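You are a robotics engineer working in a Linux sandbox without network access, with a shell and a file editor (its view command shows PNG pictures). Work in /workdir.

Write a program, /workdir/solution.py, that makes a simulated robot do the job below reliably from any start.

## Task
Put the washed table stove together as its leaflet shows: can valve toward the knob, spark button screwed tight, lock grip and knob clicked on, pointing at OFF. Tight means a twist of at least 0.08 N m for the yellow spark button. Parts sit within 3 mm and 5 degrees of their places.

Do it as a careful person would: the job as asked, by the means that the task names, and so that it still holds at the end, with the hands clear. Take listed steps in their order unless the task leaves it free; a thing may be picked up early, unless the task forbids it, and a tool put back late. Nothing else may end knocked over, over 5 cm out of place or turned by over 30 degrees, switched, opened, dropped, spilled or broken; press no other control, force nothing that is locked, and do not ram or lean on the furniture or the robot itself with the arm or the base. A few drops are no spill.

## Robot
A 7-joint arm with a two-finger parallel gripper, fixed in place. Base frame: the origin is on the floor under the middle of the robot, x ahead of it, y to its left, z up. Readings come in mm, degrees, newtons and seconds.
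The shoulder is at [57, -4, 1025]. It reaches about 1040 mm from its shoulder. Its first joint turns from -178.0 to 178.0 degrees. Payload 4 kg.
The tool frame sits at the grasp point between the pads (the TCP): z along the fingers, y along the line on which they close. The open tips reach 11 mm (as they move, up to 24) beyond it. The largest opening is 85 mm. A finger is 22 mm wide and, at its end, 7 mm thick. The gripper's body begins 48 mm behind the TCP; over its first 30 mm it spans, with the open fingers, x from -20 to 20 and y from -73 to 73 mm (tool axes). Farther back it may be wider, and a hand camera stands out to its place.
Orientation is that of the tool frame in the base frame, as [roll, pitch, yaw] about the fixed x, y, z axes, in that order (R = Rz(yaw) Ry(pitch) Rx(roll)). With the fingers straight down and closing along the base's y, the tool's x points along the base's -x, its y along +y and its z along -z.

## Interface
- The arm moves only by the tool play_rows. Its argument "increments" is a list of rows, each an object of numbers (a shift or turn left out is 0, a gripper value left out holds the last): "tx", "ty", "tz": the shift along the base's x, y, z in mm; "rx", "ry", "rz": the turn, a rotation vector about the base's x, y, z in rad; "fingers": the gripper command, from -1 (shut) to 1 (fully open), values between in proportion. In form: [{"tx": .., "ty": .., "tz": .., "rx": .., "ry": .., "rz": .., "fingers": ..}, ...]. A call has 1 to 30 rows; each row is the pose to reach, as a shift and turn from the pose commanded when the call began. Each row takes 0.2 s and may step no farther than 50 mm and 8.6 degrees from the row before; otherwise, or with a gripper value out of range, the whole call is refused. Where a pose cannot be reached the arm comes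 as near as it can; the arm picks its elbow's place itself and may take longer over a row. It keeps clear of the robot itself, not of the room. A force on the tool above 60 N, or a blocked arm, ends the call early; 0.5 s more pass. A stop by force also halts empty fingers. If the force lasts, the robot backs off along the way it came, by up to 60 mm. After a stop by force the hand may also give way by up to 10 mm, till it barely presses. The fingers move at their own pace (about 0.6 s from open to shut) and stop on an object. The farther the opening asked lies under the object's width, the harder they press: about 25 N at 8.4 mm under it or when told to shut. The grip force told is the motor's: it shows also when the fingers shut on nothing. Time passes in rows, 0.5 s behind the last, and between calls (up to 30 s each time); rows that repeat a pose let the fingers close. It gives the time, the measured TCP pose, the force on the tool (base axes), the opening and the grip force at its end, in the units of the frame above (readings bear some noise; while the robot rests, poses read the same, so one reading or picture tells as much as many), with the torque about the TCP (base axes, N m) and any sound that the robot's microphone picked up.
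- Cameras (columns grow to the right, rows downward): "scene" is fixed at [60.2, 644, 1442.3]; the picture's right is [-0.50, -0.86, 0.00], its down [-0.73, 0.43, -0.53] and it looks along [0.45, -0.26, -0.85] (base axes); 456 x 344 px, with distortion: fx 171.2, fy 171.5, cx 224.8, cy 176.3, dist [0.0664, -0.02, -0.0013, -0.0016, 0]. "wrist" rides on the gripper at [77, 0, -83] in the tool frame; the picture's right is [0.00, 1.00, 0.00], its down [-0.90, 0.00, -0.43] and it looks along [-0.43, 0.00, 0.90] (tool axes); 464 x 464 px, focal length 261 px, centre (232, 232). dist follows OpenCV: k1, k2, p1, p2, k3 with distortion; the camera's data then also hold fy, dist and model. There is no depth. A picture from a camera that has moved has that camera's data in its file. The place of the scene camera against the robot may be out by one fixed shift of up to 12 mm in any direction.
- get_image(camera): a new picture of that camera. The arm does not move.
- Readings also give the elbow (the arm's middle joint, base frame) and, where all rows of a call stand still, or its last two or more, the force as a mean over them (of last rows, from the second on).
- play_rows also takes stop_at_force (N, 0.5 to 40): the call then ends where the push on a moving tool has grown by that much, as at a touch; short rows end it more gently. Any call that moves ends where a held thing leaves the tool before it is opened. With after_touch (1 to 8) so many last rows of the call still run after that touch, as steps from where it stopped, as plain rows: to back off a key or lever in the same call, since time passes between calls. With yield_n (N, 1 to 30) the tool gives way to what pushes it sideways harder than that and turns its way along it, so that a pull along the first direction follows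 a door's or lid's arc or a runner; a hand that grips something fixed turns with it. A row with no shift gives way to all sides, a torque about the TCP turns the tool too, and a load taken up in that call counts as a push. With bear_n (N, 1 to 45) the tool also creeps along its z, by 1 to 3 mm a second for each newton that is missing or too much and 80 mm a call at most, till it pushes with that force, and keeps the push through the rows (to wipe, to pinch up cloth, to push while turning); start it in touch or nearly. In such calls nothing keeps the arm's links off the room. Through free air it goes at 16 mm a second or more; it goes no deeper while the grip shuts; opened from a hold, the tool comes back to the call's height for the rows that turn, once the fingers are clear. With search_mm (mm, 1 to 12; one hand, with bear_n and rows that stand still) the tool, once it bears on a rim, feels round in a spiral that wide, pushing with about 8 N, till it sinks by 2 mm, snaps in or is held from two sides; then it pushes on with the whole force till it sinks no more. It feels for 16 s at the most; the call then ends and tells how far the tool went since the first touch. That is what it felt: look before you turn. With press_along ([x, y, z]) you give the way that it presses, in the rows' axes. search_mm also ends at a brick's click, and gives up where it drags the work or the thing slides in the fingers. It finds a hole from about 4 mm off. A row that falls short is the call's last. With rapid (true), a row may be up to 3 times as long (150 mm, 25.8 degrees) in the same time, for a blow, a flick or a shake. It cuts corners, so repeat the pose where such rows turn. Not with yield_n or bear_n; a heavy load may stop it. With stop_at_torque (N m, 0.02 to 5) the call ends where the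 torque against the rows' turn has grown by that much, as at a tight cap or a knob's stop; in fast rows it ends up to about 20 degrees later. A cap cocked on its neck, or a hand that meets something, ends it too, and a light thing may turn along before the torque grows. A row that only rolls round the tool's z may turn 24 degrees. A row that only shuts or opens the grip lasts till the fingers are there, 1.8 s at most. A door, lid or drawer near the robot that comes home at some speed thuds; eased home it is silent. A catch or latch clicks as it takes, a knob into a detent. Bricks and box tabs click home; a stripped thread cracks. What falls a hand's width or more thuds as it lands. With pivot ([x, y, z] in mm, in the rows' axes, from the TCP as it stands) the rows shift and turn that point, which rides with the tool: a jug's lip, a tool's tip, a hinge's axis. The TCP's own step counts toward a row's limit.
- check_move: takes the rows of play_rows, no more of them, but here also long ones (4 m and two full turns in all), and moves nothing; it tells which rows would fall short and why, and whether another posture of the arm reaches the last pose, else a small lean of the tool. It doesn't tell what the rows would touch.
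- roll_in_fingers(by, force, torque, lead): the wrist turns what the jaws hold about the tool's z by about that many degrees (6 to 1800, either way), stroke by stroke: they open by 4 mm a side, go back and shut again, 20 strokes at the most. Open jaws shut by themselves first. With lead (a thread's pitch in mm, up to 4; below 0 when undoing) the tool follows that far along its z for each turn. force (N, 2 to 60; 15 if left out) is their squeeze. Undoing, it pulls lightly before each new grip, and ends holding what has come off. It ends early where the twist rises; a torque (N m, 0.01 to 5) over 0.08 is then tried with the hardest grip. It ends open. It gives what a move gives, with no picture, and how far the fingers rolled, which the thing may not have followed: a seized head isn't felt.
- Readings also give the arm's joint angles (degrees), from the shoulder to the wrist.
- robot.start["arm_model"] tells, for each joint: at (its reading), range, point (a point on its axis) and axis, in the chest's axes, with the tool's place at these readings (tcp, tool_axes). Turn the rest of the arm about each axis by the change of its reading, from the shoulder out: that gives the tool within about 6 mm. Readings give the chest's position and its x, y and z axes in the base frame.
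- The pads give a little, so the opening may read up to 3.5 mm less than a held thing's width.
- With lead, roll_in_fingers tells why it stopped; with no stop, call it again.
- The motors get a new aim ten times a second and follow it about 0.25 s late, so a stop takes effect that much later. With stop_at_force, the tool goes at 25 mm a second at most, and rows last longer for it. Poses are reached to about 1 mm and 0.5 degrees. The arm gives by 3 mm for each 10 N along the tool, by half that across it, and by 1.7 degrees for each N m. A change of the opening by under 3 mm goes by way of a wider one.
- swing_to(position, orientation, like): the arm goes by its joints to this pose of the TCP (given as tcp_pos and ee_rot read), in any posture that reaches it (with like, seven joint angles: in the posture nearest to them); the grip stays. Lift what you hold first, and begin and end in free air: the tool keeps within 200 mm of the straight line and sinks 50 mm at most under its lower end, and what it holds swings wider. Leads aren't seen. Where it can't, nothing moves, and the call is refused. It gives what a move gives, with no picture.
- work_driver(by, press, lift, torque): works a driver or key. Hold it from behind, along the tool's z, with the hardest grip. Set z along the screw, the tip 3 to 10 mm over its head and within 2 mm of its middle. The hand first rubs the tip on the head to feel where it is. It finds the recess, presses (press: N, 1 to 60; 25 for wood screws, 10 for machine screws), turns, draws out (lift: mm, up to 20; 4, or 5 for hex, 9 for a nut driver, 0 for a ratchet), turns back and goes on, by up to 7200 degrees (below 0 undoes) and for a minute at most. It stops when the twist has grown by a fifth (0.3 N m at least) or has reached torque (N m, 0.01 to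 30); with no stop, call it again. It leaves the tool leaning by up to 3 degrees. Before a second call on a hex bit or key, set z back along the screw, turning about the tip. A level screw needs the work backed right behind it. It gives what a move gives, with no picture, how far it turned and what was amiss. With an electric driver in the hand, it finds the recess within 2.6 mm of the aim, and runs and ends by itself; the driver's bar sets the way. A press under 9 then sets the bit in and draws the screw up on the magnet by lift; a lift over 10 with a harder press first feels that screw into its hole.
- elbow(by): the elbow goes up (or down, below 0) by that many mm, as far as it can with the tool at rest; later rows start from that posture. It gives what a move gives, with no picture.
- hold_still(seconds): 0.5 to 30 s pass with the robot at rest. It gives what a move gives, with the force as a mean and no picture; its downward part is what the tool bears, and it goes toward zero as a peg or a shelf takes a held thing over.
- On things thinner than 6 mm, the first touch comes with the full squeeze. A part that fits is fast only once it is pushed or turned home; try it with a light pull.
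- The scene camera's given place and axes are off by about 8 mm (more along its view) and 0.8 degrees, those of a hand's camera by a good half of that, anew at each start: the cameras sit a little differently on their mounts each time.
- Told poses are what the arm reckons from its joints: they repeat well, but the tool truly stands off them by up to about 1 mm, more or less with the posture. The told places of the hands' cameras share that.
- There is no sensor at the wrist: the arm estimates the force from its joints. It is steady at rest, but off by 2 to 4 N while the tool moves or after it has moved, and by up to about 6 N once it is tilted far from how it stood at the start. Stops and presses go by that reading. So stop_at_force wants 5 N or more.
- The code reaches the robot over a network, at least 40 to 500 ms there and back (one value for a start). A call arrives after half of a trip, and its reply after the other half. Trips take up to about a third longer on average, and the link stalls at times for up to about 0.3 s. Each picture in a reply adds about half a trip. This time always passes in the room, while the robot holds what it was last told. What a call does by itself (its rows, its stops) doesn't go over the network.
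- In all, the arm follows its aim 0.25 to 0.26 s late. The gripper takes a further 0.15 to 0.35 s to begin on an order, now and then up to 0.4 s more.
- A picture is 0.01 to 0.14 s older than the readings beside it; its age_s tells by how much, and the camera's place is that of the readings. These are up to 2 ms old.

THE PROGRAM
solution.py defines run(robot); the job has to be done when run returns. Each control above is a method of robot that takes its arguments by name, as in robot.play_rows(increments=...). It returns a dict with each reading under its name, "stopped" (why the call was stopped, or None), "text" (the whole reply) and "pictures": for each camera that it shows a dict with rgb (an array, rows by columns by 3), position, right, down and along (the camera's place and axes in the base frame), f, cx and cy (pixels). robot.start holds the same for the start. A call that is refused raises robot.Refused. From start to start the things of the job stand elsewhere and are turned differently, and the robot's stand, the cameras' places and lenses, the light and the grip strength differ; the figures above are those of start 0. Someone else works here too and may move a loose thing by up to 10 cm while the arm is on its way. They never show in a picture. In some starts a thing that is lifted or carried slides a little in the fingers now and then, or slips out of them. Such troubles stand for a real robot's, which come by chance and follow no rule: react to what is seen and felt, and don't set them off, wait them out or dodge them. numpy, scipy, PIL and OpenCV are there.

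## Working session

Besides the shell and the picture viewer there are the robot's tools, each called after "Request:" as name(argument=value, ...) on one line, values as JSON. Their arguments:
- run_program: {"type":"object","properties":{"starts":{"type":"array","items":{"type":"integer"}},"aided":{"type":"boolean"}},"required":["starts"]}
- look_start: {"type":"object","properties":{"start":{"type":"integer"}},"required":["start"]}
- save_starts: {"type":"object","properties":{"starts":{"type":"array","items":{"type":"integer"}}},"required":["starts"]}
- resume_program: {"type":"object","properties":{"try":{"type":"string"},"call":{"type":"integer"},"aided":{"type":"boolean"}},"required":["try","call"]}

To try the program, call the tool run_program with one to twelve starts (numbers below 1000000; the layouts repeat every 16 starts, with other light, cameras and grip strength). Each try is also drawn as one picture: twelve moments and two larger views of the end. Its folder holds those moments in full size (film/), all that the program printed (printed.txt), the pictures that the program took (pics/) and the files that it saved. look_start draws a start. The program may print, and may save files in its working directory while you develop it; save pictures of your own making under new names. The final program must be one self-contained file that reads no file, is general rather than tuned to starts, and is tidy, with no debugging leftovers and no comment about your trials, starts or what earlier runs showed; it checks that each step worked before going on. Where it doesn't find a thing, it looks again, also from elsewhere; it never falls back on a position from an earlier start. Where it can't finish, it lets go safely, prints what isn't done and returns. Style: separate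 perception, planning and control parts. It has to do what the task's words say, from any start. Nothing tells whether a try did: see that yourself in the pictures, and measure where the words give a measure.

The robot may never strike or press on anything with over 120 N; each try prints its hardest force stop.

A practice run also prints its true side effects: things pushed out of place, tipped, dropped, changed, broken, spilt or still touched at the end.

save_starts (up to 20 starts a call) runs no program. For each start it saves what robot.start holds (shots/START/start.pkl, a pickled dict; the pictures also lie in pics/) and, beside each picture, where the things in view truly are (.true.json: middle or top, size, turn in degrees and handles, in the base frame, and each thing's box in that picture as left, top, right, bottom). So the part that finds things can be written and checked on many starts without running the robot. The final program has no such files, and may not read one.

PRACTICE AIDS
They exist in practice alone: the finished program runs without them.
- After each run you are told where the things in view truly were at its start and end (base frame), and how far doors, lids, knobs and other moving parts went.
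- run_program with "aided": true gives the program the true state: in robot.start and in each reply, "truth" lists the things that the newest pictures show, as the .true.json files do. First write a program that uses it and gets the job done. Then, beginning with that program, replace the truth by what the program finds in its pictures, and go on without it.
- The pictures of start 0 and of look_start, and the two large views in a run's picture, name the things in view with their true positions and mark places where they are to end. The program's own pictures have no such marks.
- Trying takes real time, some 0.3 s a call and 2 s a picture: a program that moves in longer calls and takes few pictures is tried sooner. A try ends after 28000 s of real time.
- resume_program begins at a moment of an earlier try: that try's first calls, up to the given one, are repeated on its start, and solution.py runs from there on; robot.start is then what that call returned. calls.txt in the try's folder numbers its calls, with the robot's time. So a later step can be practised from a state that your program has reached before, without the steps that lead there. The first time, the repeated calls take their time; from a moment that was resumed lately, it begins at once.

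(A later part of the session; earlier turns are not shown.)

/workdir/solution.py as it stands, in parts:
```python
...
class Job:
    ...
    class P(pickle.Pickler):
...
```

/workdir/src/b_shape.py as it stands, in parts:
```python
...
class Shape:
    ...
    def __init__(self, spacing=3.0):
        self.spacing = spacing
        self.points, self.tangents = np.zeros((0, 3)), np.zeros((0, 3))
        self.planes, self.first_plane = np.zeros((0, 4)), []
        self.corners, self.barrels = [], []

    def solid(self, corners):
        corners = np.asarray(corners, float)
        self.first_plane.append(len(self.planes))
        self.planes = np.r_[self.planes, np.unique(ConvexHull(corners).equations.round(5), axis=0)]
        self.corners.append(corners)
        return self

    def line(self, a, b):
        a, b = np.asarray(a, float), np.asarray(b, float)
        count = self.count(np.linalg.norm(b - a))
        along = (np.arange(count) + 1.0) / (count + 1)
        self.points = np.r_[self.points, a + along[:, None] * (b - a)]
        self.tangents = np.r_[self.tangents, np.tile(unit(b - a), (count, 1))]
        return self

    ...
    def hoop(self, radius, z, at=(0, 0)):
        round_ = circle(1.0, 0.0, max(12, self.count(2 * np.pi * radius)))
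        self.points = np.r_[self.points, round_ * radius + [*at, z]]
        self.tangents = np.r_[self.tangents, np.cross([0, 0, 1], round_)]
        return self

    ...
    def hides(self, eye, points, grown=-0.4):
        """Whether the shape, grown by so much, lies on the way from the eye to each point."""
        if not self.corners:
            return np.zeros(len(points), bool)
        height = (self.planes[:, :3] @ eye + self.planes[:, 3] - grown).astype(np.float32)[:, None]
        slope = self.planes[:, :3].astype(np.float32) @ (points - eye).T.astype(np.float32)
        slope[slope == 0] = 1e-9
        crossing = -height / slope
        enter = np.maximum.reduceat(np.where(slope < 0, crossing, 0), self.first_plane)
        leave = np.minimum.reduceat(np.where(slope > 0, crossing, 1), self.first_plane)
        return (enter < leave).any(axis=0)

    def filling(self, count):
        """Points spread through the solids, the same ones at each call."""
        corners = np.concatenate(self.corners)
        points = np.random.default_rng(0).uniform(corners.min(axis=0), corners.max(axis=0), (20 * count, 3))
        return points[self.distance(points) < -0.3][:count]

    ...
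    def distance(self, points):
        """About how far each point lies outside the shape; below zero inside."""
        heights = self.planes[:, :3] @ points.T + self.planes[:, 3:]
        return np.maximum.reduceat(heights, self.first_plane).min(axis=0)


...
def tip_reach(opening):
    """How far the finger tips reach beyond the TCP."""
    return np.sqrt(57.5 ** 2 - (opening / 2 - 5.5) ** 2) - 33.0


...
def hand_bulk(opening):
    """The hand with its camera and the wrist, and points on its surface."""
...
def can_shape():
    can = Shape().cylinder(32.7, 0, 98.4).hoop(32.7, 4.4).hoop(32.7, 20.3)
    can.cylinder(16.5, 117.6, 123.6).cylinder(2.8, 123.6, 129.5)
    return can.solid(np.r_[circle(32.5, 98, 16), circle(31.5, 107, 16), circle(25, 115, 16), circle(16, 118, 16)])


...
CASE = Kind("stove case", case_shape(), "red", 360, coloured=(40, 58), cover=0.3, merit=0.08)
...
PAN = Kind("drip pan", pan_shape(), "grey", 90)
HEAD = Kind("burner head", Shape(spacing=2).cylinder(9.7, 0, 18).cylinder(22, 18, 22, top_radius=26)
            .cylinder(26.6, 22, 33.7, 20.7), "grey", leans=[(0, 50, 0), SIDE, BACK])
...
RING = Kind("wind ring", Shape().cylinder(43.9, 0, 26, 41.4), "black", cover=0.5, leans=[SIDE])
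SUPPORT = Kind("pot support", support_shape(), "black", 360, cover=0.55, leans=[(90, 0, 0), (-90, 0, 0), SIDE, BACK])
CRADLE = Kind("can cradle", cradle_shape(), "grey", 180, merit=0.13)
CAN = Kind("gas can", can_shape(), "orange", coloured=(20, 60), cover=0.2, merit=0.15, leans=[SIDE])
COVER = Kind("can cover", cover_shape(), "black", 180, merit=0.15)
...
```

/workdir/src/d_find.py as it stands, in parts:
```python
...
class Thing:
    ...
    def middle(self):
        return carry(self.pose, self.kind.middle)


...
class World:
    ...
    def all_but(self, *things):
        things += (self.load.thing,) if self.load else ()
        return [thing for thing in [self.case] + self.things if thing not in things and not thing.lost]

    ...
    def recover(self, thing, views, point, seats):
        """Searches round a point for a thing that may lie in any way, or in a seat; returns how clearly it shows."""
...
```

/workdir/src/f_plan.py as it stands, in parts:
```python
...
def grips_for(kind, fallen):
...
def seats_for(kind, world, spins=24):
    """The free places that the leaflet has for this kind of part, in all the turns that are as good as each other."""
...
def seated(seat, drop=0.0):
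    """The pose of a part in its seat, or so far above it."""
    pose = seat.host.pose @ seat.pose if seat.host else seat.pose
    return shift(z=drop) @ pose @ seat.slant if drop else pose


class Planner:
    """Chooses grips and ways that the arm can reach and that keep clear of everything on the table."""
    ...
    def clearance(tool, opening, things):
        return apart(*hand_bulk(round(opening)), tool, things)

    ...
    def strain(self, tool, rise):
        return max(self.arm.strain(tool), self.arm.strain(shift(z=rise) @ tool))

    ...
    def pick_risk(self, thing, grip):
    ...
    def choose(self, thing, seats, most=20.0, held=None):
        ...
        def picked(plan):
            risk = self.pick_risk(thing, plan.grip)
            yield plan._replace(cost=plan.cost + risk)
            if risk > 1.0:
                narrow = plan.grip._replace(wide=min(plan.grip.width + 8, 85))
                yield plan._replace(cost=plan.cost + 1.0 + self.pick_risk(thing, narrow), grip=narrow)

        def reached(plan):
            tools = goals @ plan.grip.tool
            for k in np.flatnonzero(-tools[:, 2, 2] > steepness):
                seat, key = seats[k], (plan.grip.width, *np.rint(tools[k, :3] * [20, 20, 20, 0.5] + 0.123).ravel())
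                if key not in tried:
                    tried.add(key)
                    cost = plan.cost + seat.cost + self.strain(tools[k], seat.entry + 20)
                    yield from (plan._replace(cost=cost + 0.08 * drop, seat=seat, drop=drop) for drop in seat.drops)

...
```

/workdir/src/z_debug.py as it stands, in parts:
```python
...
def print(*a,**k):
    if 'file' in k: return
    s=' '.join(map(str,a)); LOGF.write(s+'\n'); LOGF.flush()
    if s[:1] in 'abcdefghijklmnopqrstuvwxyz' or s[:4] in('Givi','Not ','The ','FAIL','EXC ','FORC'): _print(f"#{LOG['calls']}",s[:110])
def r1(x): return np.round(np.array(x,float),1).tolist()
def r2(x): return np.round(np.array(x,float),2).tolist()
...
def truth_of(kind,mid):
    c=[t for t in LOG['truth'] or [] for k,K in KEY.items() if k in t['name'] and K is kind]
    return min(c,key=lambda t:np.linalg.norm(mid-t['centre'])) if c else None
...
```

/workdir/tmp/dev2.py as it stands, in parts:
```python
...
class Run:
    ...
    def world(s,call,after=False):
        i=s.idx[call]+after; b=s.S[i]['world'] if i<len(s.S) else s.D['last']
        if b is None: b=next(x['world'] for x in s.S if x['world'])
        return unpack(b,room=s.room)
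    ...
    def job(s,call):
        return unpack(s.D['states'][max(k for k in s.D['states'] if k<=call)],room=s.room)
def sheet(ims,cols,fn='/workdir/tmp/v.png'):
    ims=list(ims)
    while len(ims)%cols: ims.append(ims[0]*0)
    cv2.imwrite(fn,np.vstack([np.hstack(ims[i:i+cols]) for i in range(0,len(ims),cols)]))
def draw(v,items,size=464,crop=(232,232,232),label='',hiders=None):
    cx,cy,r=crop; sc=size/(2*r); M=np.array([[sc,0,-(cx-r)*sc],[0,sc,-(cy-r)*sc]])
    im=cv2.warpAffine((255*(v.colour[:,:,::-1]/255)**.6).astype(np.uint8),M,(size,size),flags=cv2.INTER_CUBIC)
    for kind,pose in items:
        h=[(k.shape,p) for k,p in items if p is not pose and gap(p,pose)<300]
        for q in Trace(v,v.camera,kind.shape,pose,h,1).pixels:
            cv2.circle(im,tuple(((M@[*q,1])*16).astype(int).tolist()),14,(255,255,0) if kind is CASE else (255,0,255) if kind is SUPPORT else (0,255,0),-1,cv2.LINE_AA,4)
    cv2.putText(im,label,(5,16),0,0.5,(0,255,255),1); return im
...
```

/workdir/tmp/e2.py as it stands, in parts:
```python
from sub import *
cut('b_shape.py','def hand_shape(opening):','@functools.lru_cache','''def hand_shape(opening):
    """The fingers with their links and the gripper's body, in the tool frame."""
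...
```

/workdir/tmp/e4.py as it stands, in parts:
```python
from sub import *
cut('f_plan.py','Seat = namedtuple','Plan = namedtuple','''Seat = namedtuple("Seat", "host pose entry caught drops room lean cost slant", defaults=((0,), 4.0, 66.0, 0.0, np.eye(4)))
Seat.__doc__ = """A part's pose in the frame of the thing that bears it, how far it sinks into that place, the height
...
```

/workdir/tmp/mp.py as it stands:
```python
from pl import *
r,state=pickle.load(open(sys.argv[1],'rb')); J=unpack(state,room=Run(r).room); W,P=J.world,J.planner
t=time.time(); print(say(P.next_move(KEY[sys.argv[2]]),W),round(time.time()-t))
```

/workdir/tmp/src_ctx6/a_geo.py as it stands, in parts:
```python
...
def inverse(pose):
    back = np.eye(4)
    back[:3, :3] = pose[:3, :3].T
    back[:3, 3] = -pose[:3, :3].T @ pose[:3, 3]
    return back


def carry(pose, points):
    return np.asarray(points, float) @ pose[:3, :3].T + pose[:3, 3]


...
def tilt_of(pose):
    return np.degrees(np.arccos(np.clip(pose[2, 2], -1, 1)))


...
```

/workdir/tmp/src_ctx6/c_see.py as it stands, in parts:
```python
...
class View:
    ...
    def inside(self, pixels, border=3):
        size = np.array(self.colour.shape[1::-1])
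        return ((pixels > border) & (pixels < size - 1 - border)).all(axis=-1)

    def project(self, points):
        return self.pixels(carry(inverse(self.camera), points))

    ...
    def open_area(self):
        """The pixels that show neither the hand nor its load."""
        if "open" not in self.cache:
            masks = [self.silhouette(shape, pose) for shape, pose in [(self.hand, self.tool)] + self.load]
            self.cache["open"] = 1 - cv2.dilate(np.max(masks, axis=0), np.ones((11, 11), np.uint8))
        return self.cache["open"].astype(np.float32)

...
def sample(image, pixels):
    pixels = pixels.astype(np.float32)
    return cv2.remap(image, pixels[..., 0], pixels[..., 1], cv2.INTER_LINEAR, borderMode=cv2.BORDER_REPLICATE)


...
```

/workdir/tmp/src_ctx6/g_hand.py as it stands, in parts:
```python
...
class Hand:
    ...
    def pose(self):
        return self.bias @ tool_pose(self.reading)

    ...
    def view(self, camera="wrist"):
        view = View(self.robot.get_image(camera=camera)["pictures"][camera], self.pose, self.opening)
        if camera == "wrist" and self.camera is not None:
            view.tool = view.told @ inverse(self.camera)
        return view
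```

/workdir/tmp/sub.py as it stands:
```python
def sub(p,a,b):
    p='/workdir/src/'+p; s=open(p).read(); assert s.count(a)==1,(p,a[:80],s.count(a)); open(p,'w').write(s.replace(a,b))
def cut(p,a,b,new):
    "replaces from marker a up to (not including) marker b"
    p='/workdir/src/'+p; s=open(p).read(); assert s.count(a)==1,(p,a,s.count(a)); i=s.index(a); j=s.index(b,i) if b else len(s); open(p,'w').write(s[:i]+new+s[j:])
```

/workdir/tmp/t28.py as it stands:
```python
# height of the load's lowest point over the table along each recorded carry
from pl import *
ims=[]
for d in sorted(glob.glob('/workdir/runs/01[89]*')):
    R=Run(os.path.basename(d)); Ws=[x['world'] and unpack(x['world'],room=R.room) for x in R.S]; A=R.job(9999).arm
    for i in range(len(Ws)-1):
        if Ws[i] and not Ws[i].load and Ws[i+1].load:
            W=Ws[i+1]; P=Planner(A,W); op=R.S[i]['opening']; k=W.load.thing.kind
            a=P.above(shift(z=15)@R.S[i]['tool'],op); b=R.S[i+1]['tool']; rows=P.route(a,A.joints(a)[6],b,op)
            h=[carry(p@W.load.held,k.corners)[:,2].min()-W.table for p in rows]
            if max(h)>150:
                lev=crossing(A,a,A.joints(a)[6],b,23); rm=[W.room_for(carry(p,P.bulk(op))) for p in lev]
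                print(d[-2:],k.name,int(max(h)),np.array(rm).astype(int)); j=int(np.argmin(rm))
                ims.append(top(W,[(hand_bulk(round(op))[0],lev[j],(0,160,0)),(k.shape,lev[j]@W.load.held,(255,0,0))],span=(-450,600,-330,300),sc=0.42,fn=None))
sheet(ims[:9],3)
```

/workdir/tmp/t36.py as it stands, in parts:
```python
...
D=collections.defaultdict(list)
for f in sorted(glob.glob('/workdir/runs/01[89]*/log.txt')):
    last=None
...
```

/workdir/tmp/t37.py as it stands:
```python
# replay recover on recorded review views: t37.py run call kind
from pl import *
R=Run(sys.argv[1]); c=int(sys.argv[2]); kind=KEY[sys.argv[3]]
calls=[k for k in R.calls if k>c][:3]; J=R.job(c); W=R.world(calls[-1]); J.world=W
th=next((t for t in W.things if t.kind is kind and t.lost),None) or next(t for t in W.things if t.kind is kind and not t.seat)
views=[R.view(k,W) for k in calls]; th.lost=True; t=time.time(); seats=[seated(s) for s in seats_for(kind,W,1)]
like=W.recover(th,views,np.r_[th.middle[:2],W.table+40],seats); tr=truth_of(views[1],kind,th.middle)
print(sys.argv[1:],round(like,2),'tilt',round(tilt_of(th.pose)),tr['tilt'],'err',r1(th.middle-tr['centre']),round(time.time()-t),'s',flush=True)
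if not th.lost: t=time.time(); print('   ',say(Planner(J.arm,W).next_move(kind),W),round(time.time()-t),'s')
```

```bash
cd /workdir/tmp && cat > t38.py <<'E'
from pl import *
R=Run('019_start34'); c=436; kind=CAN
calls=[k for k in R.calls if k>c][:3]; J=R.job(c); W=R.world(calls[-1]); J.world=W; P=Planner(J.arm,W)
th=next(t for t in W.things if t.kind is kind)
views=[R.view(k,W) for k in calls]; th.lost=True; seats=[seated(s) for s in seats_for(kind,W,1)]
like=W.recover(th,views,np.r_[th.middle[:2],W.table+40],seats)
sheet([draw(v,[(CAN,th.pose)],crop=(232,215,130)) for v in views],3)
print(r2(inverse(W.case.pose)@th.pose),truth_of(views[1],CAN,th.middle))
G=[g for g in grips_for(kind,True) if th.pose[2]@g.tool[:,2]<-0.3]
ok=[(g,P.strain(th.pose@g.tool,50)) for g in G]; ok=[(g,s) for g,s in ok if s<np.inf]; print('reach',len(ok))
rows=[]
for g,s in ok:
    g=g._replace(wide=73); t=th.pose@g.tool; rows.append((g,s,P.clearance(t,g.wide,[th]),P.clearance(t,g.wide,W.all_but(th))))
rows.sort(key=lambda r:-r[3])
for g,*x in rows[:8]: print(round(g.cost,1),r1(x),'lean',round(180-tilt_of(th.pose@g.tool)),r1(carry(inverse(W.case.pose)@th.pose@g.tool,(0,0,tip_reach(65)))))
E
OMP_NUM_THREADS=1 timeout 300 python t38.py
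```

```text
[[-0.01, 1.0, -0.09, 92.88], [-0.1, -0.09, -0.99, 81.04], [-0.99, -0.0, 0.1, 45.43], [0.0, 0.0, 0.0, 1.0]] {'name': 'orange gas can', 'centre': [426.0, 513.0, 791.0], 'size': [65.0, 65.0, 130.0], 'yaw': 131.0, 'tilt': 84, 'foot_top_z': [738.0, 843.0]}
reach 692
2.1 [0.0, 3.8, 0.3] lean 17 [84.4, -7.8, 52.5]
2.1 [0.0, 3.8, 0.0] lean 16 [84.4, -8.3, 52.5]
1.6 [0.0, 4.0, -0.6] lean 17 [85.8, 7.1, 51.0]
2.2 [0.7, 3.8, -1.1] lean 6 [88.9, 36.2, 48.0]
2.2 [0.0, 3.8, -1.1] lean 6 [88.9, 36.2, 48.0]
2.2 [0.4, 3.9, -1.1] lean 9 [88.9, 36.8, 48.0]
2.2 [0.0, 3.8, -1.1] lean 9 [88.9, 36.8, 48.0]
1.8 [0.7, 3.8, -1.3] lean 6 [87.5, 21.4, 49.5]
```

View /workdir/tmp/v.png

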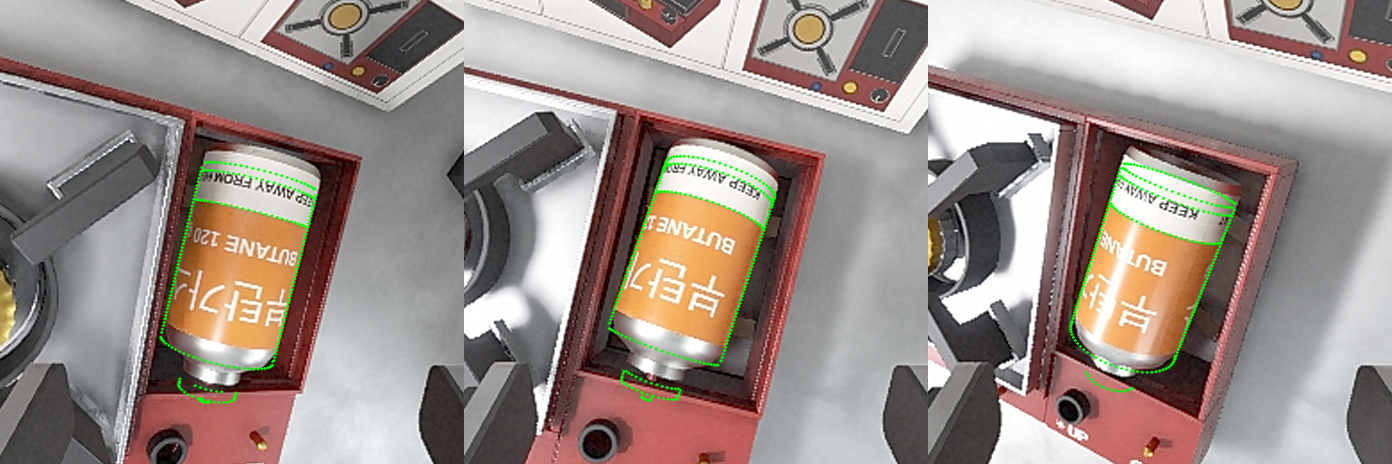

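```bash
cd /workdir/tmp && cat > t39.py <<'E'
from pl import *
ims=[]
for d in sorted(glob.glob('/workdir/runs/01[89]*')):
    R=Run(os.path.basename(d)); J=R.job(min(R.D['states'])); W=J.world; can=next(t for t in W.things if t.kind is CAN)
    if can.lost: continue
    best=None
    for c in R.calls[1:16]:
        x=R.S[R.idx[c]]
        if x['camera']!='wrist': continue
        v=R.view(c,W); e=carry(inverse(can.pose),v.camera[:3,3]); px=v.project(carry(can.pose,[[0,0,0],[0,0,130]]))
        if v.inside(px,25).all() and all(v.open_area()[int(p[1]),int(p[0])] for p in px):
            s=np.linalg.norm(px[0]-px[1])
            if not best or s>best[0]: best=(s,v,e)
    if not best: continue
    s,v,e=best; a=np.arctan2(e[1],e[0])+np.radians(np.linspace(-50,50,50)); z=np.arange(135,-10,-0.5)
    P3=np.stack([32.6*np.cos(a)[None]+0*z[:,None],32.6*np.sin(a)[None]+0*z[:,None],z[:,None]+0*a[None]],-1)
    im=sample(v.colour,v.project(carry(can.pose,P3.reshape(-1,3))).reshape(len(z),len(a),2))[:,:,::-1]
    im=np.ascontiguousarray((255*(im/255)**.7).astype(np.uint8))
    for h in (0,20,30,98): im[int((135-h)*2),:6]=(0,255,0)
    cv2.putText(im,d[-2:],(5,14),0,0.5,(255,0,0),1); ims.append(im)
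sheet(ims,len(ims))
E
OMP_NUM_THREADS=1 timeout 300 python t39.py
```

```text
(no output)
```

View /workdir/tmp/v.png

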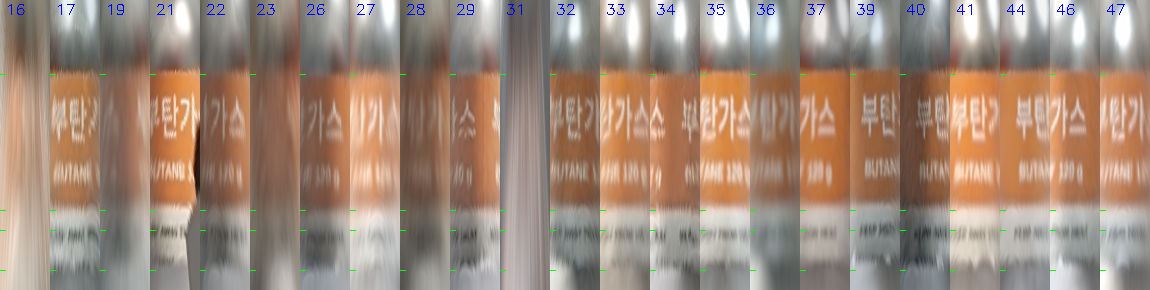

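```bash
cd /workdir/tmp && cat > t40.py <<'E'
from pl import *
prof=[]; z=np.arange(-8,135,0.25)
for d in sorted(glob.glob('/workdir/runs/019*')):
    R=Run(os.path.basename(d))
    for c in R.calls:
        x=R.S[R.idx[c]]
        if x['tag']!='gas can' or x['camera']!='wrist': continue
        W=R.world(c,True); can=next(t for t in W.things if t.kind is CAN)
        if can.lost or tilt_of(can.pose)>1 or R.world(c).load: continue
        v=R.view(c); e=carry(inverse(can.pose),v.camera[:3,3]); a=np.arctan2(e[1],e[0])+np.radians(np.linspace(-35,35,30))
        P3=np.stack([32.6*np.cos(a)[None]+0*z[:,None],32.6*np.sin(a)[None]+0*z[:,None],z[:,None]+0*a[None]],-1)
        px=v.project(carry(can.pose,P3.reshape(-1,3))).reshape(len(z),len(a),2); im=sample(v.colour,px); ok=sample(v.open_area(),px).mean(1)
        p=np.median(im,1); g=np.linalg.norm(np.gradient(p,axis=0),axis=1)*(ok>.9)*v.inside(px[:,15]); 
        pk=[i for i in range(2,len(z)-2) if g[i]==g[max(0,i-8):i+9].max() and g[i]>3]
        print(d[-2:],c,'eye',r1([np.hypot(*e[:2]),e[2]]),[(float(z[i]),int(g[i])) for i in pk])
E
OMP_NUM_THREADS=1 timeout 300 python t40.py | cut -c1-200 | head -36
```

```text
32 300 eye [109.4, 171.5] [(119.5, 4), (123.0, 3), (128.25, 3), (130.5, 7)]
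32 305 eye [132.4, 281.2] [(24.5, 6), (29.25, 8), (34.75, 12), (39.25, 13), (50.0, 13), (63.75, 7), (68.5, 9), (80.75, 7), (85.0, 9), (89.0, 8), (92.75, 8), (96.75, 11), (99.0, 9), (111.5, 7), (120.0,
32 307 eye [28.2, 313.3] []
32 309 eye [133.4, 278.3] [(15.5, 4), (20.5, 3), (31.0, 4), (67.75, 5), (70.25, 4), (76.0, 3), (98.0, 4), (115.25, 3)]
32 311 eye [110.4, 172.1] [(127.75, 8), (132.25, 11)]
32 313 eye [109.3, 109.5] [(82.75, 3), (98.75, 61), (103.5, 8), (106.5, 9), (111.5, 5), (116.5, 26), (121.0, 14)]
32 317 eye [108.9, 27.8] [(0.25, 14), (4.5, 11), (15.25, 4), (18.25, 17), (20.5, 17), (31.0, 32), (45.25, 22), (49.75, 5), (52.75, 6), (59.25, 3), (76.75, 5), (84.5, 12), (89.75, 6), (93.25, 5), (98.7
33 248 eye [114.7, 173.5] [(117.75, 4), (128.5, 12), (132.0, 6)]
33 250 eye [112.6, 111.5] [(67.0, 13), (75.25, 35), (79.0, 17), (83.5, 13), (99.25, 58), (103.25, 3), (107.0, 4), (111.5, 9), (116.0, 12), (120.0, 8), (131.25, 3)]
33 254 eye [114.2, 28.8] [(5.75, 34), (16.25, 7), (21.0, 26), (31.75, 32), (47.5, 5), (52.0, 10), (59.0, 3), (74.75, 9), (79.5, 16), (83.5, 11), (99.25, 69), (103.25, 6)]
34 421 eye [109.4, 170.8] [(116.0, 3), (118.25, 3), (127.5, 11), (132.0, 11)]
34 423 eye [107.7, 109.6] [(67.0, 10), (76.75, 4), (79.5, 3), (85.0, 51), (99.25, 85), (106.75, 13), (111.75, 6), (116.5, 23), (119.0, 4), (121.5, 3)]
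35 367 eye [113.7, 171.8] [(127.75, 7), (131.75, 6)]
35 369 eye [113.2, 110.8] [(53.25, 27), (67.0, 3), (75.0, 4), (79.5, 7), (84.0, 36), (99.25, 54), (107.25, 18), (111.75, 4), (117.0, 18), (119.75, 9), (125.5, 4)]
35 373 eye [113.7, 29.0] [(1.25, 11), (5.5, 14), (21.0, 23), (28.0, 3), (31.5, 23), (46.0, 12), (53.25, 13), (58.5, 3), (60.75, 3), (68.5, 4), (79.25, 4), (83.75, 8), (89.25, 4), (99.0, 56)]
36 540 eye [120.3, 172.6] [(114.25, 5), (126.75, 5), (131.5, 5)]
36 542 eye [119.1, 110.3] [(47.5, 5), (51.75, 14), (68.75, 39), (76.5, 15), (98.75, 42), (103.75, 5), (108.25, 15), (116.75, 13), (122.0, 4)]
36 546 eye [120.6, 29.2] [(0.5, 10), (4.75, 11), (15.75, 14), (20.75, 30), (31.25, 30), (45.5, 14), (49.75, 4), (53.25, 6), (68.75, 8), (79.5, 4), (84.75, 4), (88.5, 8)]
37 266 eye [120.7, 175.6] [(102.0, 6), (104.5, 3), (108.5, 5), (113.5, 4), (116.0, 5), (127.5, 12), (132.0, 23)]
37 268 eye [120.7, 122.8] [(52.5, 21), (66.0, 4), (68.25, 5), (72.75, 27), (83.5, 10), (99.0, 43), (101.75, 3), (107.25, 6), (110.5, 9), (117.75, 8), (124.75, 35), (129.5, 14), (133.75, 16)]
37 272 eye [120.7, 43.3] [(-2.75, 18), (2.0, 5), (5.5, 5), (16.25, 12), (21.25, 20), (32.0, 25), (46.5, 8), (52.5, 9), (69.25, 9), (76.0, 8)]
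39 249 eye [106.7, 170.9] [(129.0, 21), (132.25, 39)]
39 251 eye [105.2, 109.3] [(66.25, 10), (74.75, 35), (79.0, 9), (85.25, 6), (99.0, 57), (106.5, 6), (109.75, 6), (113.0, 14), (116.25, 32), (121.0, 24)]
39 255 eye [105.7, 27.7] [(0.75, 61), (5.0, 15), (16.0, 26), (21.0, 51), (25.0, 3), (31.75, 42), (46.25, 31), (53.5, 28), (59.25, 3), (69.0, 6), (75.75, 9), (78.0, 3), (86.0, 6), (100.0, 71), (106.75,
40 253 eye [119.0, 165.6] [(102.75, 5), (105.25, 4), (108.75, 3), (111.0, 3), (115.25, 7), (122.0, 3), (126.5, 18), (130.5, 33)]
40 255 eye [118.0, 104.2] [(46.0, 18), (53.0, 35), (68.25, 7), (74.75, 29), (83.25, 8), (99.0, 59), (103.25, 17), (108.5, 10), (112.0, 23), (115.75, 37), (120.0, 38), (124.5, 18)]
40 259 eye [119.0, 23.0] [(0.75, 27), (5.25, 23), (16.0, 28), (19.0, 29), (31.5, 31), (45.75, 11), (53.0, 15), (68.25, 3), (73.0, 11), (78.75, 9), (81.5, 12), (98.75, 43), (105.75, 67)]
41 300 eye [106.1, 177.4] [(129.5, 10), (133.5, 9)]
41 302 eye [104.4, 114.0] [(66.75, 7), (73.25, 19), (81.75, 10), (99.0, 51), (107.75, 14), (117.25, 18), (120.25, 10)]
41 306 eye [104.8, 32.6] [(1.75, 3), (5.25, 22), (16.0, 29), (21.0, 26), (31.5, 29), (45.5, 7), (53.0, 10), (59.25, 3), (76.25, 5), (79.25, 4), (83.5, 7), (85.75, 6), (92.0, 3), (98.75, 40), (105.75, 
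44 333 eye [116.0, 174.4] [(127.0, 10), (132.0, 7)]
44 335 eye [115.7, 111.3] [(76.75, 5), (81.0, 4), (83.5, 3), (99.0, 52), (102.5, 4), (107.25, 12), (117.0, 18), (122.0, 3)]
44 339 eye [116.7, 32.3] [(1.0, 12), (6.0, 4), (16.0, 13), (21.0, 18), (31.5, 27), (53.5, 3), (73.5, 4), (77.25, 6), (81.75, 3), (91.0, 4), (94.0, 4), (98.75, 5)]
46 300 eye [121.1, 169.0] [(109.25, 5), (117.0, 6), (119.5, 6), (122.0, 6), (126.75, 10), (131.0, 12)]
46 302 eye [116.6, 106.8] [(46.25, 66), (53.5, 67), (67.0, 12), (75.5, 52), (83.5, 23), (85.75, 24), (99.5, 61), (106.0, 21), (109.5, 14), (113.0, 14), (116.25, 23), (121.5, 29), (124.0, 29)]
46 306 eye [120.1, 26.0] [(1.0, 17), (5.75, 28), (18.25, 16), (20.5, 27), (32.0, 35), (46.75, 16), (50.0, 8), (53.75, 20), (58.75, 3), (61.25, 3), (67.25, 10), (71.75, 5), (75.5, 6), (82.5, 22), (86.2
```

```bash
cd /workdir/tmp && python - <<'E'
from sub import *
sub('b_shape.py','.hoop(32.7, 20.3)','.hoop(32.7, 31.0)')
sub('b_shape.py','coloured=(20, 60)','coloured=(30, 62)')
E
cat t22.py | head -30; export OMP_NUM_THREADS=1;  timeout 300 python t38.py
```

```text
# replay the survey of recorded runs; list the merit of each true thing and the best false one
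from dev2 import *
import time
def survey_views(R):
    n=next(i for i,x in enumerate(R.S) if x['world'] and unpack(x['world'],room=None).things)
    W=R.world(R.calls[n]); W0=World(W.mount,W.case.pose)
    return W0,[R.view(c,W0) for c,x in zip(R.calls[:n],R.S) if x['camera']=='wrist']
if __name__=='__main__':
  for name in sys.argv[1:]:
    R=Run(name); W,views=survey_views(R); T={}
    for v in views:
        for t in v.truth or []: T[t['name'],tuple(np.round(np.array(t['centre'])/5))]=t
    chart=Chart(views,W.case.pose@shift(50,-50),640,360); print(name,len(views))
    for kind in LOOSE:
        found=sorted((pair for rest in kind.usual_rests for pair in chart.search(kind,rest,8)),key=lambda p:-p[0]); out=[]
        for rank,(score,pose) in enumerate(found[:8]):
            vs=best_views(views,carry(pose,kind.middle),4)
            if not vs: continue
            if kind is KNOB: pose=pointed(settle(kind,pose,vs,W.hiders(pose[:3,3]),3)[0],vs)
            pose,like=settle(kind,pose,vs,W.hiders(pose[:3,3]),3); mid=carry(pose,kind.middle)
            true=any(k in t['name'] and K is kind and np.linalg.norm(mid-t['centre'])<8 for t in T.values() for k,K in KEY.items())
            if true or score*like.strict>0.6*kind.merit: out.append(f"{'T' if true else 'f'}{rank}:{score:.2f}*{like.edges:.2f}*{like.colour:.2f}={score*like.strict:.2f}/{len(vs)}")
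        print('  ',kind.name,kind.merit,*out)
[[-0.01, 1.0, -0.09, 93.89], [-0.1, -0.09, -0.99, 91.58], [-1.0, 0.0, 0.1, 44.33], [0.0, 0.0, 0.0, 1.0]] {'name': 'orange gas can', 'centre': [426.0, 513.0, 791.0], 'size': [65.0, 65.0, 130.0], 'yaw': 131.0, 'tilt': 84, 'foot_top_z': [738.0, 843.0]}
reach 669
2.2 [0.7, 3.8, -0.2] lean 6 [89.8, 46.8, 46.8]
2.2 [0.0, 3.8, -0.2] lean 6 [89.8, 46.8, 46.8]
2.2 [0.5, 3.9, -0.2] lean 9 [89.9, 47.3, 46.8]
2.2 [0.0, 3.8, -0.2] lean 9 [89.9, 47.3, 46.8]
2.1 [0.0, 3.8, -0.4] lean 17 [85.3, 2.8, 51.3]
1.2 [0.7, 3.8, -1.3] lean 6 [89.8, 46.3, 41.8]
1.2 [0.0, 3.8, -1.3] lean 6 [89.8, 46.3, 41.8]
2.1 [0.0, 3.8, -1.3] lean 16 [85.3, 2.2, 51.3]
```

```bash
cd /workdir/tmp && python - <<'E'
from sub import *
cut('f_plan.py','''            risk = self.pick_risk(thing, plan.grip)
''','''        def reached(plan):''','''            for wide, cost in ((plan.grip.wide, 0), (plan.grip.width + 8, 1.0), (plan.grip.width + 4, 3.0)):
                grip = plan.grip._replace(wide=min(wide, 85))
                risk = self.pick_risk(thing, grip)
                yield plan._replace(cost=plan.cost + cost + risk, grip=grip)
                if risk < 1.0:
                    return

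''')
E
export OMP_NUM_THREADS=1; (timeout 500 python t37.py 019_start34 436 'gas can' > b.txt 2>&1 & timeout 500 python -m cProfile -s tottime mp.py mc/fall2_10.pkl battery 2>&1 | head -32 > a.txt; wait); cat b.txt; cut -c1-150 a.txt
```

```text
['019_start34', '436', 'gas can'] 0.89 tilt 84 84 err [0.4, -0.9, -0.6] 2 s
    gas can cost 8.2 grip 2.1 w65/69 lean 17>15 tilt 84>90 drop 4  [88.1, 27.4, 50.7]>[92.5, 31.7, 44.3] 169 s
battery cost 6.4 grip 1.5 w14/32 lean 50>40 tilt 180>90 drop 0 TO TABLE [244.6, -98.6, 24.8]>[-120.0, -225.0, 7.0] 73
         7525228 function calls (7455012 primitive calls) in 73.318 seconds

   Ordered by: internal time

   ncalls  tottime  percall  cumtime  percall filename:lineno(function)
    72478   39.239    0.001   39.239    0.001 {method 'reduceat' of 'numpy.ufunc' objects}
   472597    8.722    0.000    8.722    0.000 {method 'reduce' of 'numpy.ufunc' objects}
    72478    8.383    0.000   48.381    0.001 <string>:135(distance)
    15917    4.621    0.000   65.625    0.004 <string>:301(apart)
   367605    2.924    0.000    3.001    0.000 <string>:47(carry)
   270812    1.728    0.000    9.777    0.000 _linalg.py:2623(norm)
    17381    0.885    0.000    1.968    0.000 <string>:568(room_for)
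    89847    0.644    0.000    1.018    0.000 <string>:40(inverse)
    23439    0.520    0.000    1.605    0.000 <string>:32(joints)
    76505    0.463    0.000    0.463    0.000 {Rodrigues}
   198764    0.448    0.000    0.613    0.000 _twodim_base_impl.py:176(eye)
    65182    0.366    0.000    0.436    0.000 _methods.py:98(_clip)
       15    0.290    0.019   72.228    4.815 <string>:193(choose)
    76505    0.197    0.000    0.817    0.000 <string>:25(turn)
    20588    0.187    0.000    1.376    0.000 <string>:206(reached)
    31662    0.161    0.000    2.072    0.000 <string>:48(strain)
   202931    0.141    0.000    1.119    0.000 {method 'min' of 'numpy.ndarray' objects}
   226512    0.134    0.000    0.933    0.000 <string>:296(middle)
    55101    0.123    0.000    0.123    0.000 <string>:29(wrist)
   654663    0.115    0.000    0.115    0.000 {built-in method numpy.asarray}
   198836    0.112    0.000    0.112    0.000 {built-in method numpy.zeros}
     6362    0.097    0.000   60.738    0.010 <string>:184(place_risk)
    95963    0.093    0.000    0.093    0.000 {built-in method numpy.array}
    17103    0.093    0.000    2.923    0.000 <string>:169(table_risk)
    65182    0.092    0.000    0.645    0.000 fromnumeric.py:2241(clip)
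593276/591955    0.086    0.000    0.086    0.000 {built-in method builtins.len}
```

```bash
cd /workdir/tmp && cat > t41.py <<'E'
from dev2 import *
import timeit
for name,sh in (('case',CASE.shape),('pan',PAN.shape),('hand',hand_bulk(30)[0]),('support',SUPPORT.shape)):
    n=np.diff(sh.first_plane+[len(sh.planes)]); m=n.max()
    idx=np.array([a+np.minimum(np.arange(m),k-1) for a,k in zip(sh.first_plane,n)]).T; pad=sh.planes[idx.ravel()].astype(np.float32); P32=sh.planes.astype(np.float32)
    sl=[slice(a,a+k) for a,k in zip(sh.first_plane,n)]
    for N in (50,400,1500):
        pts=np.random.rand(N,3)*100
        def f1(): return (pad[:,:3]@pts.T.astype(np.float32)+pad[:,3:]).reshape(m,len(n),-1).max(0).min(0)
        def f2():
            h=P32[:,:3]@pts.T.astype(np.float32)+P32[:,3:]; return np.min([h[s].max(0) for s in sl],axis=0)
        def f3(): return (pad@np.c_[pts,np.ones(N)].T.astype(np.float32)).reshape(m,len(n),-1).max(0).min(0)
        print(name,len(n),m,len(sh.planes),N,[round(timeit.timeit(f,number=100)*10,3) for f in (lambda:sh.distance(pts),f1,f2,f3)],np.abs(f1()-sh.distance(pts)).max()<1e-2)
print(len(hand_bulk(30)[1]))
E
OMP_NUM_THREADS=1 python t41.py
```

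```text
case 41 18 270 50 [0.093, 0.034, 0.098, 0.023] True
case 41 18 270 400 [0.589, 0.21, 0.17, 0.13] True
case 41 18 270 1500 [2.617, 0.726, 0.365, 0.383] True
pan 36 6 216 50 [0.073, 0.016, 0.087, 0.019] True
pan 36 6 216 400 [0.494, 0.06, 0.156, 0.039] True
pan 36 6 216 1500 [2.584, 0.207, 0.3, 0.133] True
hand 11 18 84 50 [0.03, 0.016, 0.037, 0.021] True
hand 11 18 84 400 [0.179, 0.046, 0.05, 0.034] True
hand 11 18 84 1500 [0.551, 0.157, 0.094, 0.102] True
support 2 7 13 50 [0.01, 0.009, 0.013, 0.015] True
support 2 7 13 400 [0.04, 0.014, 0.019, 0.022] True
support 2 7 13 1500 [0.143, 0.027, 0.032, 0.04] True
2150
```

```bash
cd /workdir/tmp && cat > t42.py <<'E'
from dev2 import *
import timeit
rng=np.random.default_rng(0)
for name,sh in (('case',CASE.shape),('pan',PAN.shape),('hand',hand_bulk(30)[0]),('ring',RING.shape),('head',HEAD.shape)):
    pts=rng.uniform(-80,80,(400,3)); eye=np.array([50,80,300.])
    print(name,[round(timeit.timeit(f,number=100)*10,3) for f in (lambda:sh.distance(pts),lambda:sh.hides(eye,pts))],sh.hides(eye,pts).sum(),round(float(sh.distance(pts).sum())),len(sh.hides(eye,pts[:0])))
E
export OMP_NUM_THREADS=1; python t42.py; python - <<'E'
from sub import *
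sub('b_shape.py','''        self.planes, self.first_plane = np.zeros((0, 4)), []
        self.corners, self.barrels = [], []
''','''        self.corners, self.faces, self.barrels = [], [], []
''')
cut('b_shape.py','''        corners = np.asarray(corners, float)
        self.first_plane''','''    def line(''','''        self.corners.append(np.asarray(corners, float))
        self.faces.append(np.unique(ConvexHull(corners).equations.round(5), axis=0))
        return self

    @functools.cached_property
    def planes(self):
        """The planes of the finished shape by face and by solid; a solid with few faces repeats them."""
        return np.stack([np.resize(faces, (max(map(len, self.faces)), 4)) for faces in self.faces], axis=1).astype(np.float32)

    def heights(self, vectors, weight):
        """How far points (weight 1) lie over each plane, or how much ways (weight 0) rise over it."""
        columns = np.c_[vectors, np.full(len(vectors), weight)].T.astype(np.float32)
        return (self.planes.reshape(-1, 4) @ columns).reshape(*self.planes.shape[:2], len(vectors))

''')
cut('b_shape.py','''        height = (self.planes[:, :3] @ eye''','''    def filling(''','''        slope = self.heights(points - eye, 0)
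        slope[slope == 0] = 1e-9
        crossing = (grown - self.heights([eye], 1)) / slope
        enter, leave = np.where(slope < 0, crossing, 0).max(axis=0), np.where(slope > 0, crossing, 1).min(axis=0)
        return (enter < leave).any(axis=0)

''')
sub('b_shape.py','''        heights = self.planes[:, :3] @ points.T + self.planes[:, 3:]
        return np.maximum.reduceat(heights, self.first_plane).min(axis=0)
''','''        return self.heights(points, 1).max(axis=0).min(axis=0)
''')
E
python t42.py
```

```text
case [0.631, 1.34] 338 8623 0
pan [0.477, 1.149] 196 13360 0
hand [0.167, 0.375] 29 11504 0
ring [0.152, 0.315] 18 14250 0
head [0.173, 0.444] 36 16210 0
case [0.124, 0.944] 338 8623 0
pan [0.042, 0.323] 196 13360 0
hand [0.041, 0.305] 29 11504 0
ring [0.025, 0.124] 18 14250 0
head [0.04, 0.349] 36 16210 0
```

```bash
cd /workdir/tmp && export OMP_NUM_THREADS=1; (timeout 570 python mc.py fall 3 450 > a.txt 2>&1 & (timeout 200 python t28.py > b.txt 2>&1; timeout 360 python mc.py fall 4 280 'pot support' 'burner head' 'gas knob' 'burner cap' >> b.txt 2>&1); wait); cat a.txt b.txt | cut -c1-330
```

```text
BAD mc/fall3_4.pkl 22 battery 18s NONE
BAD mc/fall3_10.pkl 31 lock grip 12s NONE
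OK  mc/fall3_18.pkl 17 gas knob 32s  cost 11.8 grip 1.1 w34/52 lean 30>60 tilt 180>90 drop 0 TO TABLE [169.7, -69.9, 9.2]>[360.0, -125.0 |  cost 7.6 grip 0.8 w34/52 lean 10>10 tilt 90>90 drop 0 TO TABLE [360.0, -125.0, 17.0]>[360.0, -125.0 |  cost 4.2 grip 1.5 w34/52 lean 30>60 tilt 90>0 drop 0 TO TABLE [360.0, -125.0, 17.0]>[36
OK  mc/fall3_19.pkl 37 pot support 15s  cost 8.3 grip 1.5 w47.7/65.7 lean 0>0 tilt 90>90 drop 0 TO TABLE [14.6, -134.4, 6.0]>[-150.0, -200. |  cost 4.3 grip 1.5 w33.5/51.5 lean 50>40 tilt 90>0 drop 0 TO TABLE [-150.0, -200.0, 6.0]>[-150.0, -2 |  cost 0.2 grip 0.1 w11.5/29.5 lean 15>15 tilt 0>0 drop 0  [-150.0, -200.0, 24.0]>[-10
OK  mc/fall3_23.pkl 17 gas knob 22s  cost 6.5 grip 0.8 w34/52 lean 0>0 tilt 90>90 drop 0 TO TABLE [180.9, -124.2, 17.0]>[360.0, -125.0,  |  cost 3.2 grip 0.6 w34/52 lean 60>30 tilt 90>0 drop 0 TO TABLE [360.0, -125.0, 17.0]>[360.0, -125.0, |  cost 0.0 grip 0.0 w34/52 lean 0>0 tilt 0>0 drop 0  [360.0, -125.0, 9.2]>[120.1, -72.0, 
OK  mc/fall3_36.pkl 17 gas knob 31s  cost 10.9 grip 1.5 w34/52 lean 70>25 tilt 180>90 drop 0 TO TABLE [239.9, -232.3, 9.2]>[360.0, -125. |  cost 6.5 grip 0.8 w34/52 lean 15>0 tilt 90>90 drop 0 TO TABLE [360.0, -125.0, 17.0]>[360.0, -125.0, |  cost 3.2 grip 0.6 w34/52 lean 60>30 tilt 90>0 drop 0 TO TABLE [360.0, -125.0, 17.0]>[36
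OK  mc/fall3_41.pkl 27 gas knob 21s  cost 5.9 grip 0.8 w34/52 lean 30>30 tilt 90>90 drop 0 TO TABLE [233.6, -212.0, 17.0]>[270.0, -150.0 |  cost 4.4 grip 0.2 w34/52 lean 70>20 tilt 90>0 drop 0 TO TABLE [270.0, -150.0, 17.0]>[270.0, -150.0, |  cost 0.0 grip 0.0 w34/52 lean 0>0 tilt 0>0 drop 0  [270.0, -150.0, 9.2]>[120.1, -72.0, 
41 [(('battery', False, 1), 1), (('battery', True, 1), 2), (('battery', True, 2), 3), (('burner cap', True, 1), 2), (('burner head', True, 1), 1), (('burner head', True, 2), 2), (('can cover', True, 1), 6), (('can cradle', True, 1), 1), (('gas can', True, 1), 2), (('gas knob', True, 1), 5), (('gas knob', True, 3), 2), (('gas kno
17 can cradle 171 [ 24  15   6  -3  -8  -6  -6  -6  -6  -8 -10 -15 -15 -15 -12  -6   3   8  15  21  27  30  27  27  27  26  24  24  27  30]
22 can cradle 160 [ 15  21  21  21  21  23  16   8   3  -8  -9 -12 -12 -12  -9  -9  -9 -10 -12  -9  -6  -6   3   9  20  26  33  40  39  37]
25 pot support 188 [ 15  -4 -15 -21 -18 -21 -19  -6  15  36  57  78  99 100  90  81  69  63  48  33  33  34  36]
25 spark button 230 [ 12  24  16   4  -6  -8 -16 -25 -24 -24 -10  -8  12  30  53  73  93 100]
25 gas knob 228 [-12  -3 -18 -19 -12 -21 -20 -12   6  26  48  67]
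33 can cradle 169 [ 21  12   4  -3  -6  -8  -8  -9 -10 -12 -15 -15 -19 -16 -12  -6   3   6  15  21  25  27  27  24  24  24  24  24  27  30]
35 drip pan 194 [ -3 -18 -10  -3   4   6   6  -3 -15 -12  -6   3  12  24  39  54]
OK  mc/fall4_5.pkl 39 gas knob 16s  cost 6.4 grip 1.5 w34/52 lean 60>30 tilt 180>90 drop 0 TO TABLE [165.1, -71.6, 9.2]>[-120.0, -250.0 |  cost 3.0 grip 0.2 w34/52 lean 70>20 tilt 90>0 drop 0 TO TABLE [-120.0, -250.0, 17.0]>[-120.0, -250. |  cost 0.0 grip 0.0 w34/52 lean 0>0 tilt 0>0 drop 0  [-120.0, -250.0, 9.2]>[120.1, -72.0, 
OK  mc/fall4_6.pkl 27 pot support 26s  cost 7.1 grip 1.1 w11.5/29.5 lean 10>10 tilt 90>90 drop 0 TO TABLE [-15.6, -152.9, 29.0]>[-60.0, -2 |  cost 3.3 grip 0.8 w11.5/29.5 lean 40>50 tilt 90>0 drop 0 TO TABLE [-60.0, -200.0, 29.0]>[-60.0, -20 |  cost 0.0 grip 0.0 w11.5/29.5 lean 0>0 tilt 0>0 drop 0  [-60.0, -200.0, 24.0]>[-100.0,
OK  mc/fall4_7.pkl 23 pot support 20s  cost 7.8 grip 1.1 w33.5/51.5 lean 0>0 tilt 90>90 drop 0 TO TABLE [12.8, -168.5, 6.0]>[-120.0, -225. |  cost 4.2 grip 1.5 w33.5/51.5 lean 50>40 tilt 90>0 drop 0 TO TABLE [-120.0, -225.0, 6.0]>[-120.0, -2 |  cost 0.0 grip 0.0 w11.5/29.5 lean 0>0 tilt 0>0 drop 0  [-120.0, -225.0, 24.0]>[-100.0
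OK  mc/fall4_11.pkl 27 burner head 157s  cost 14.9 grip 1.5 w53.5/71.5 lean 30>60 tilt 180>90 drop 0 TO TABLE [-279.0, -108.6, 16.9]>[300.0, |  cost 5.6 grip 1.1 w53.5/71.5 lean 10>10 tilt 90>90 drop 0 TO TABLE [300.0, -150.0, 26.6]>[180.0, -1 |  cost 2.0 grip 1.1 w53.5/71.5 lean 41>60 tilt 90>0 drop 0  [180.0, -150.0, 26.6]>[-5
11 [(('burner cap', True, 1), 1), (('burner head', True, 2), 1), (('burner head', True, 3), 1), (('gas knob', True, 1), 2), (('gas knob', True, 2), 1), (('gas knob', True, 3), 1), (('pot support', True, 2), 2), (('pot support', True, 3), 2)]
```

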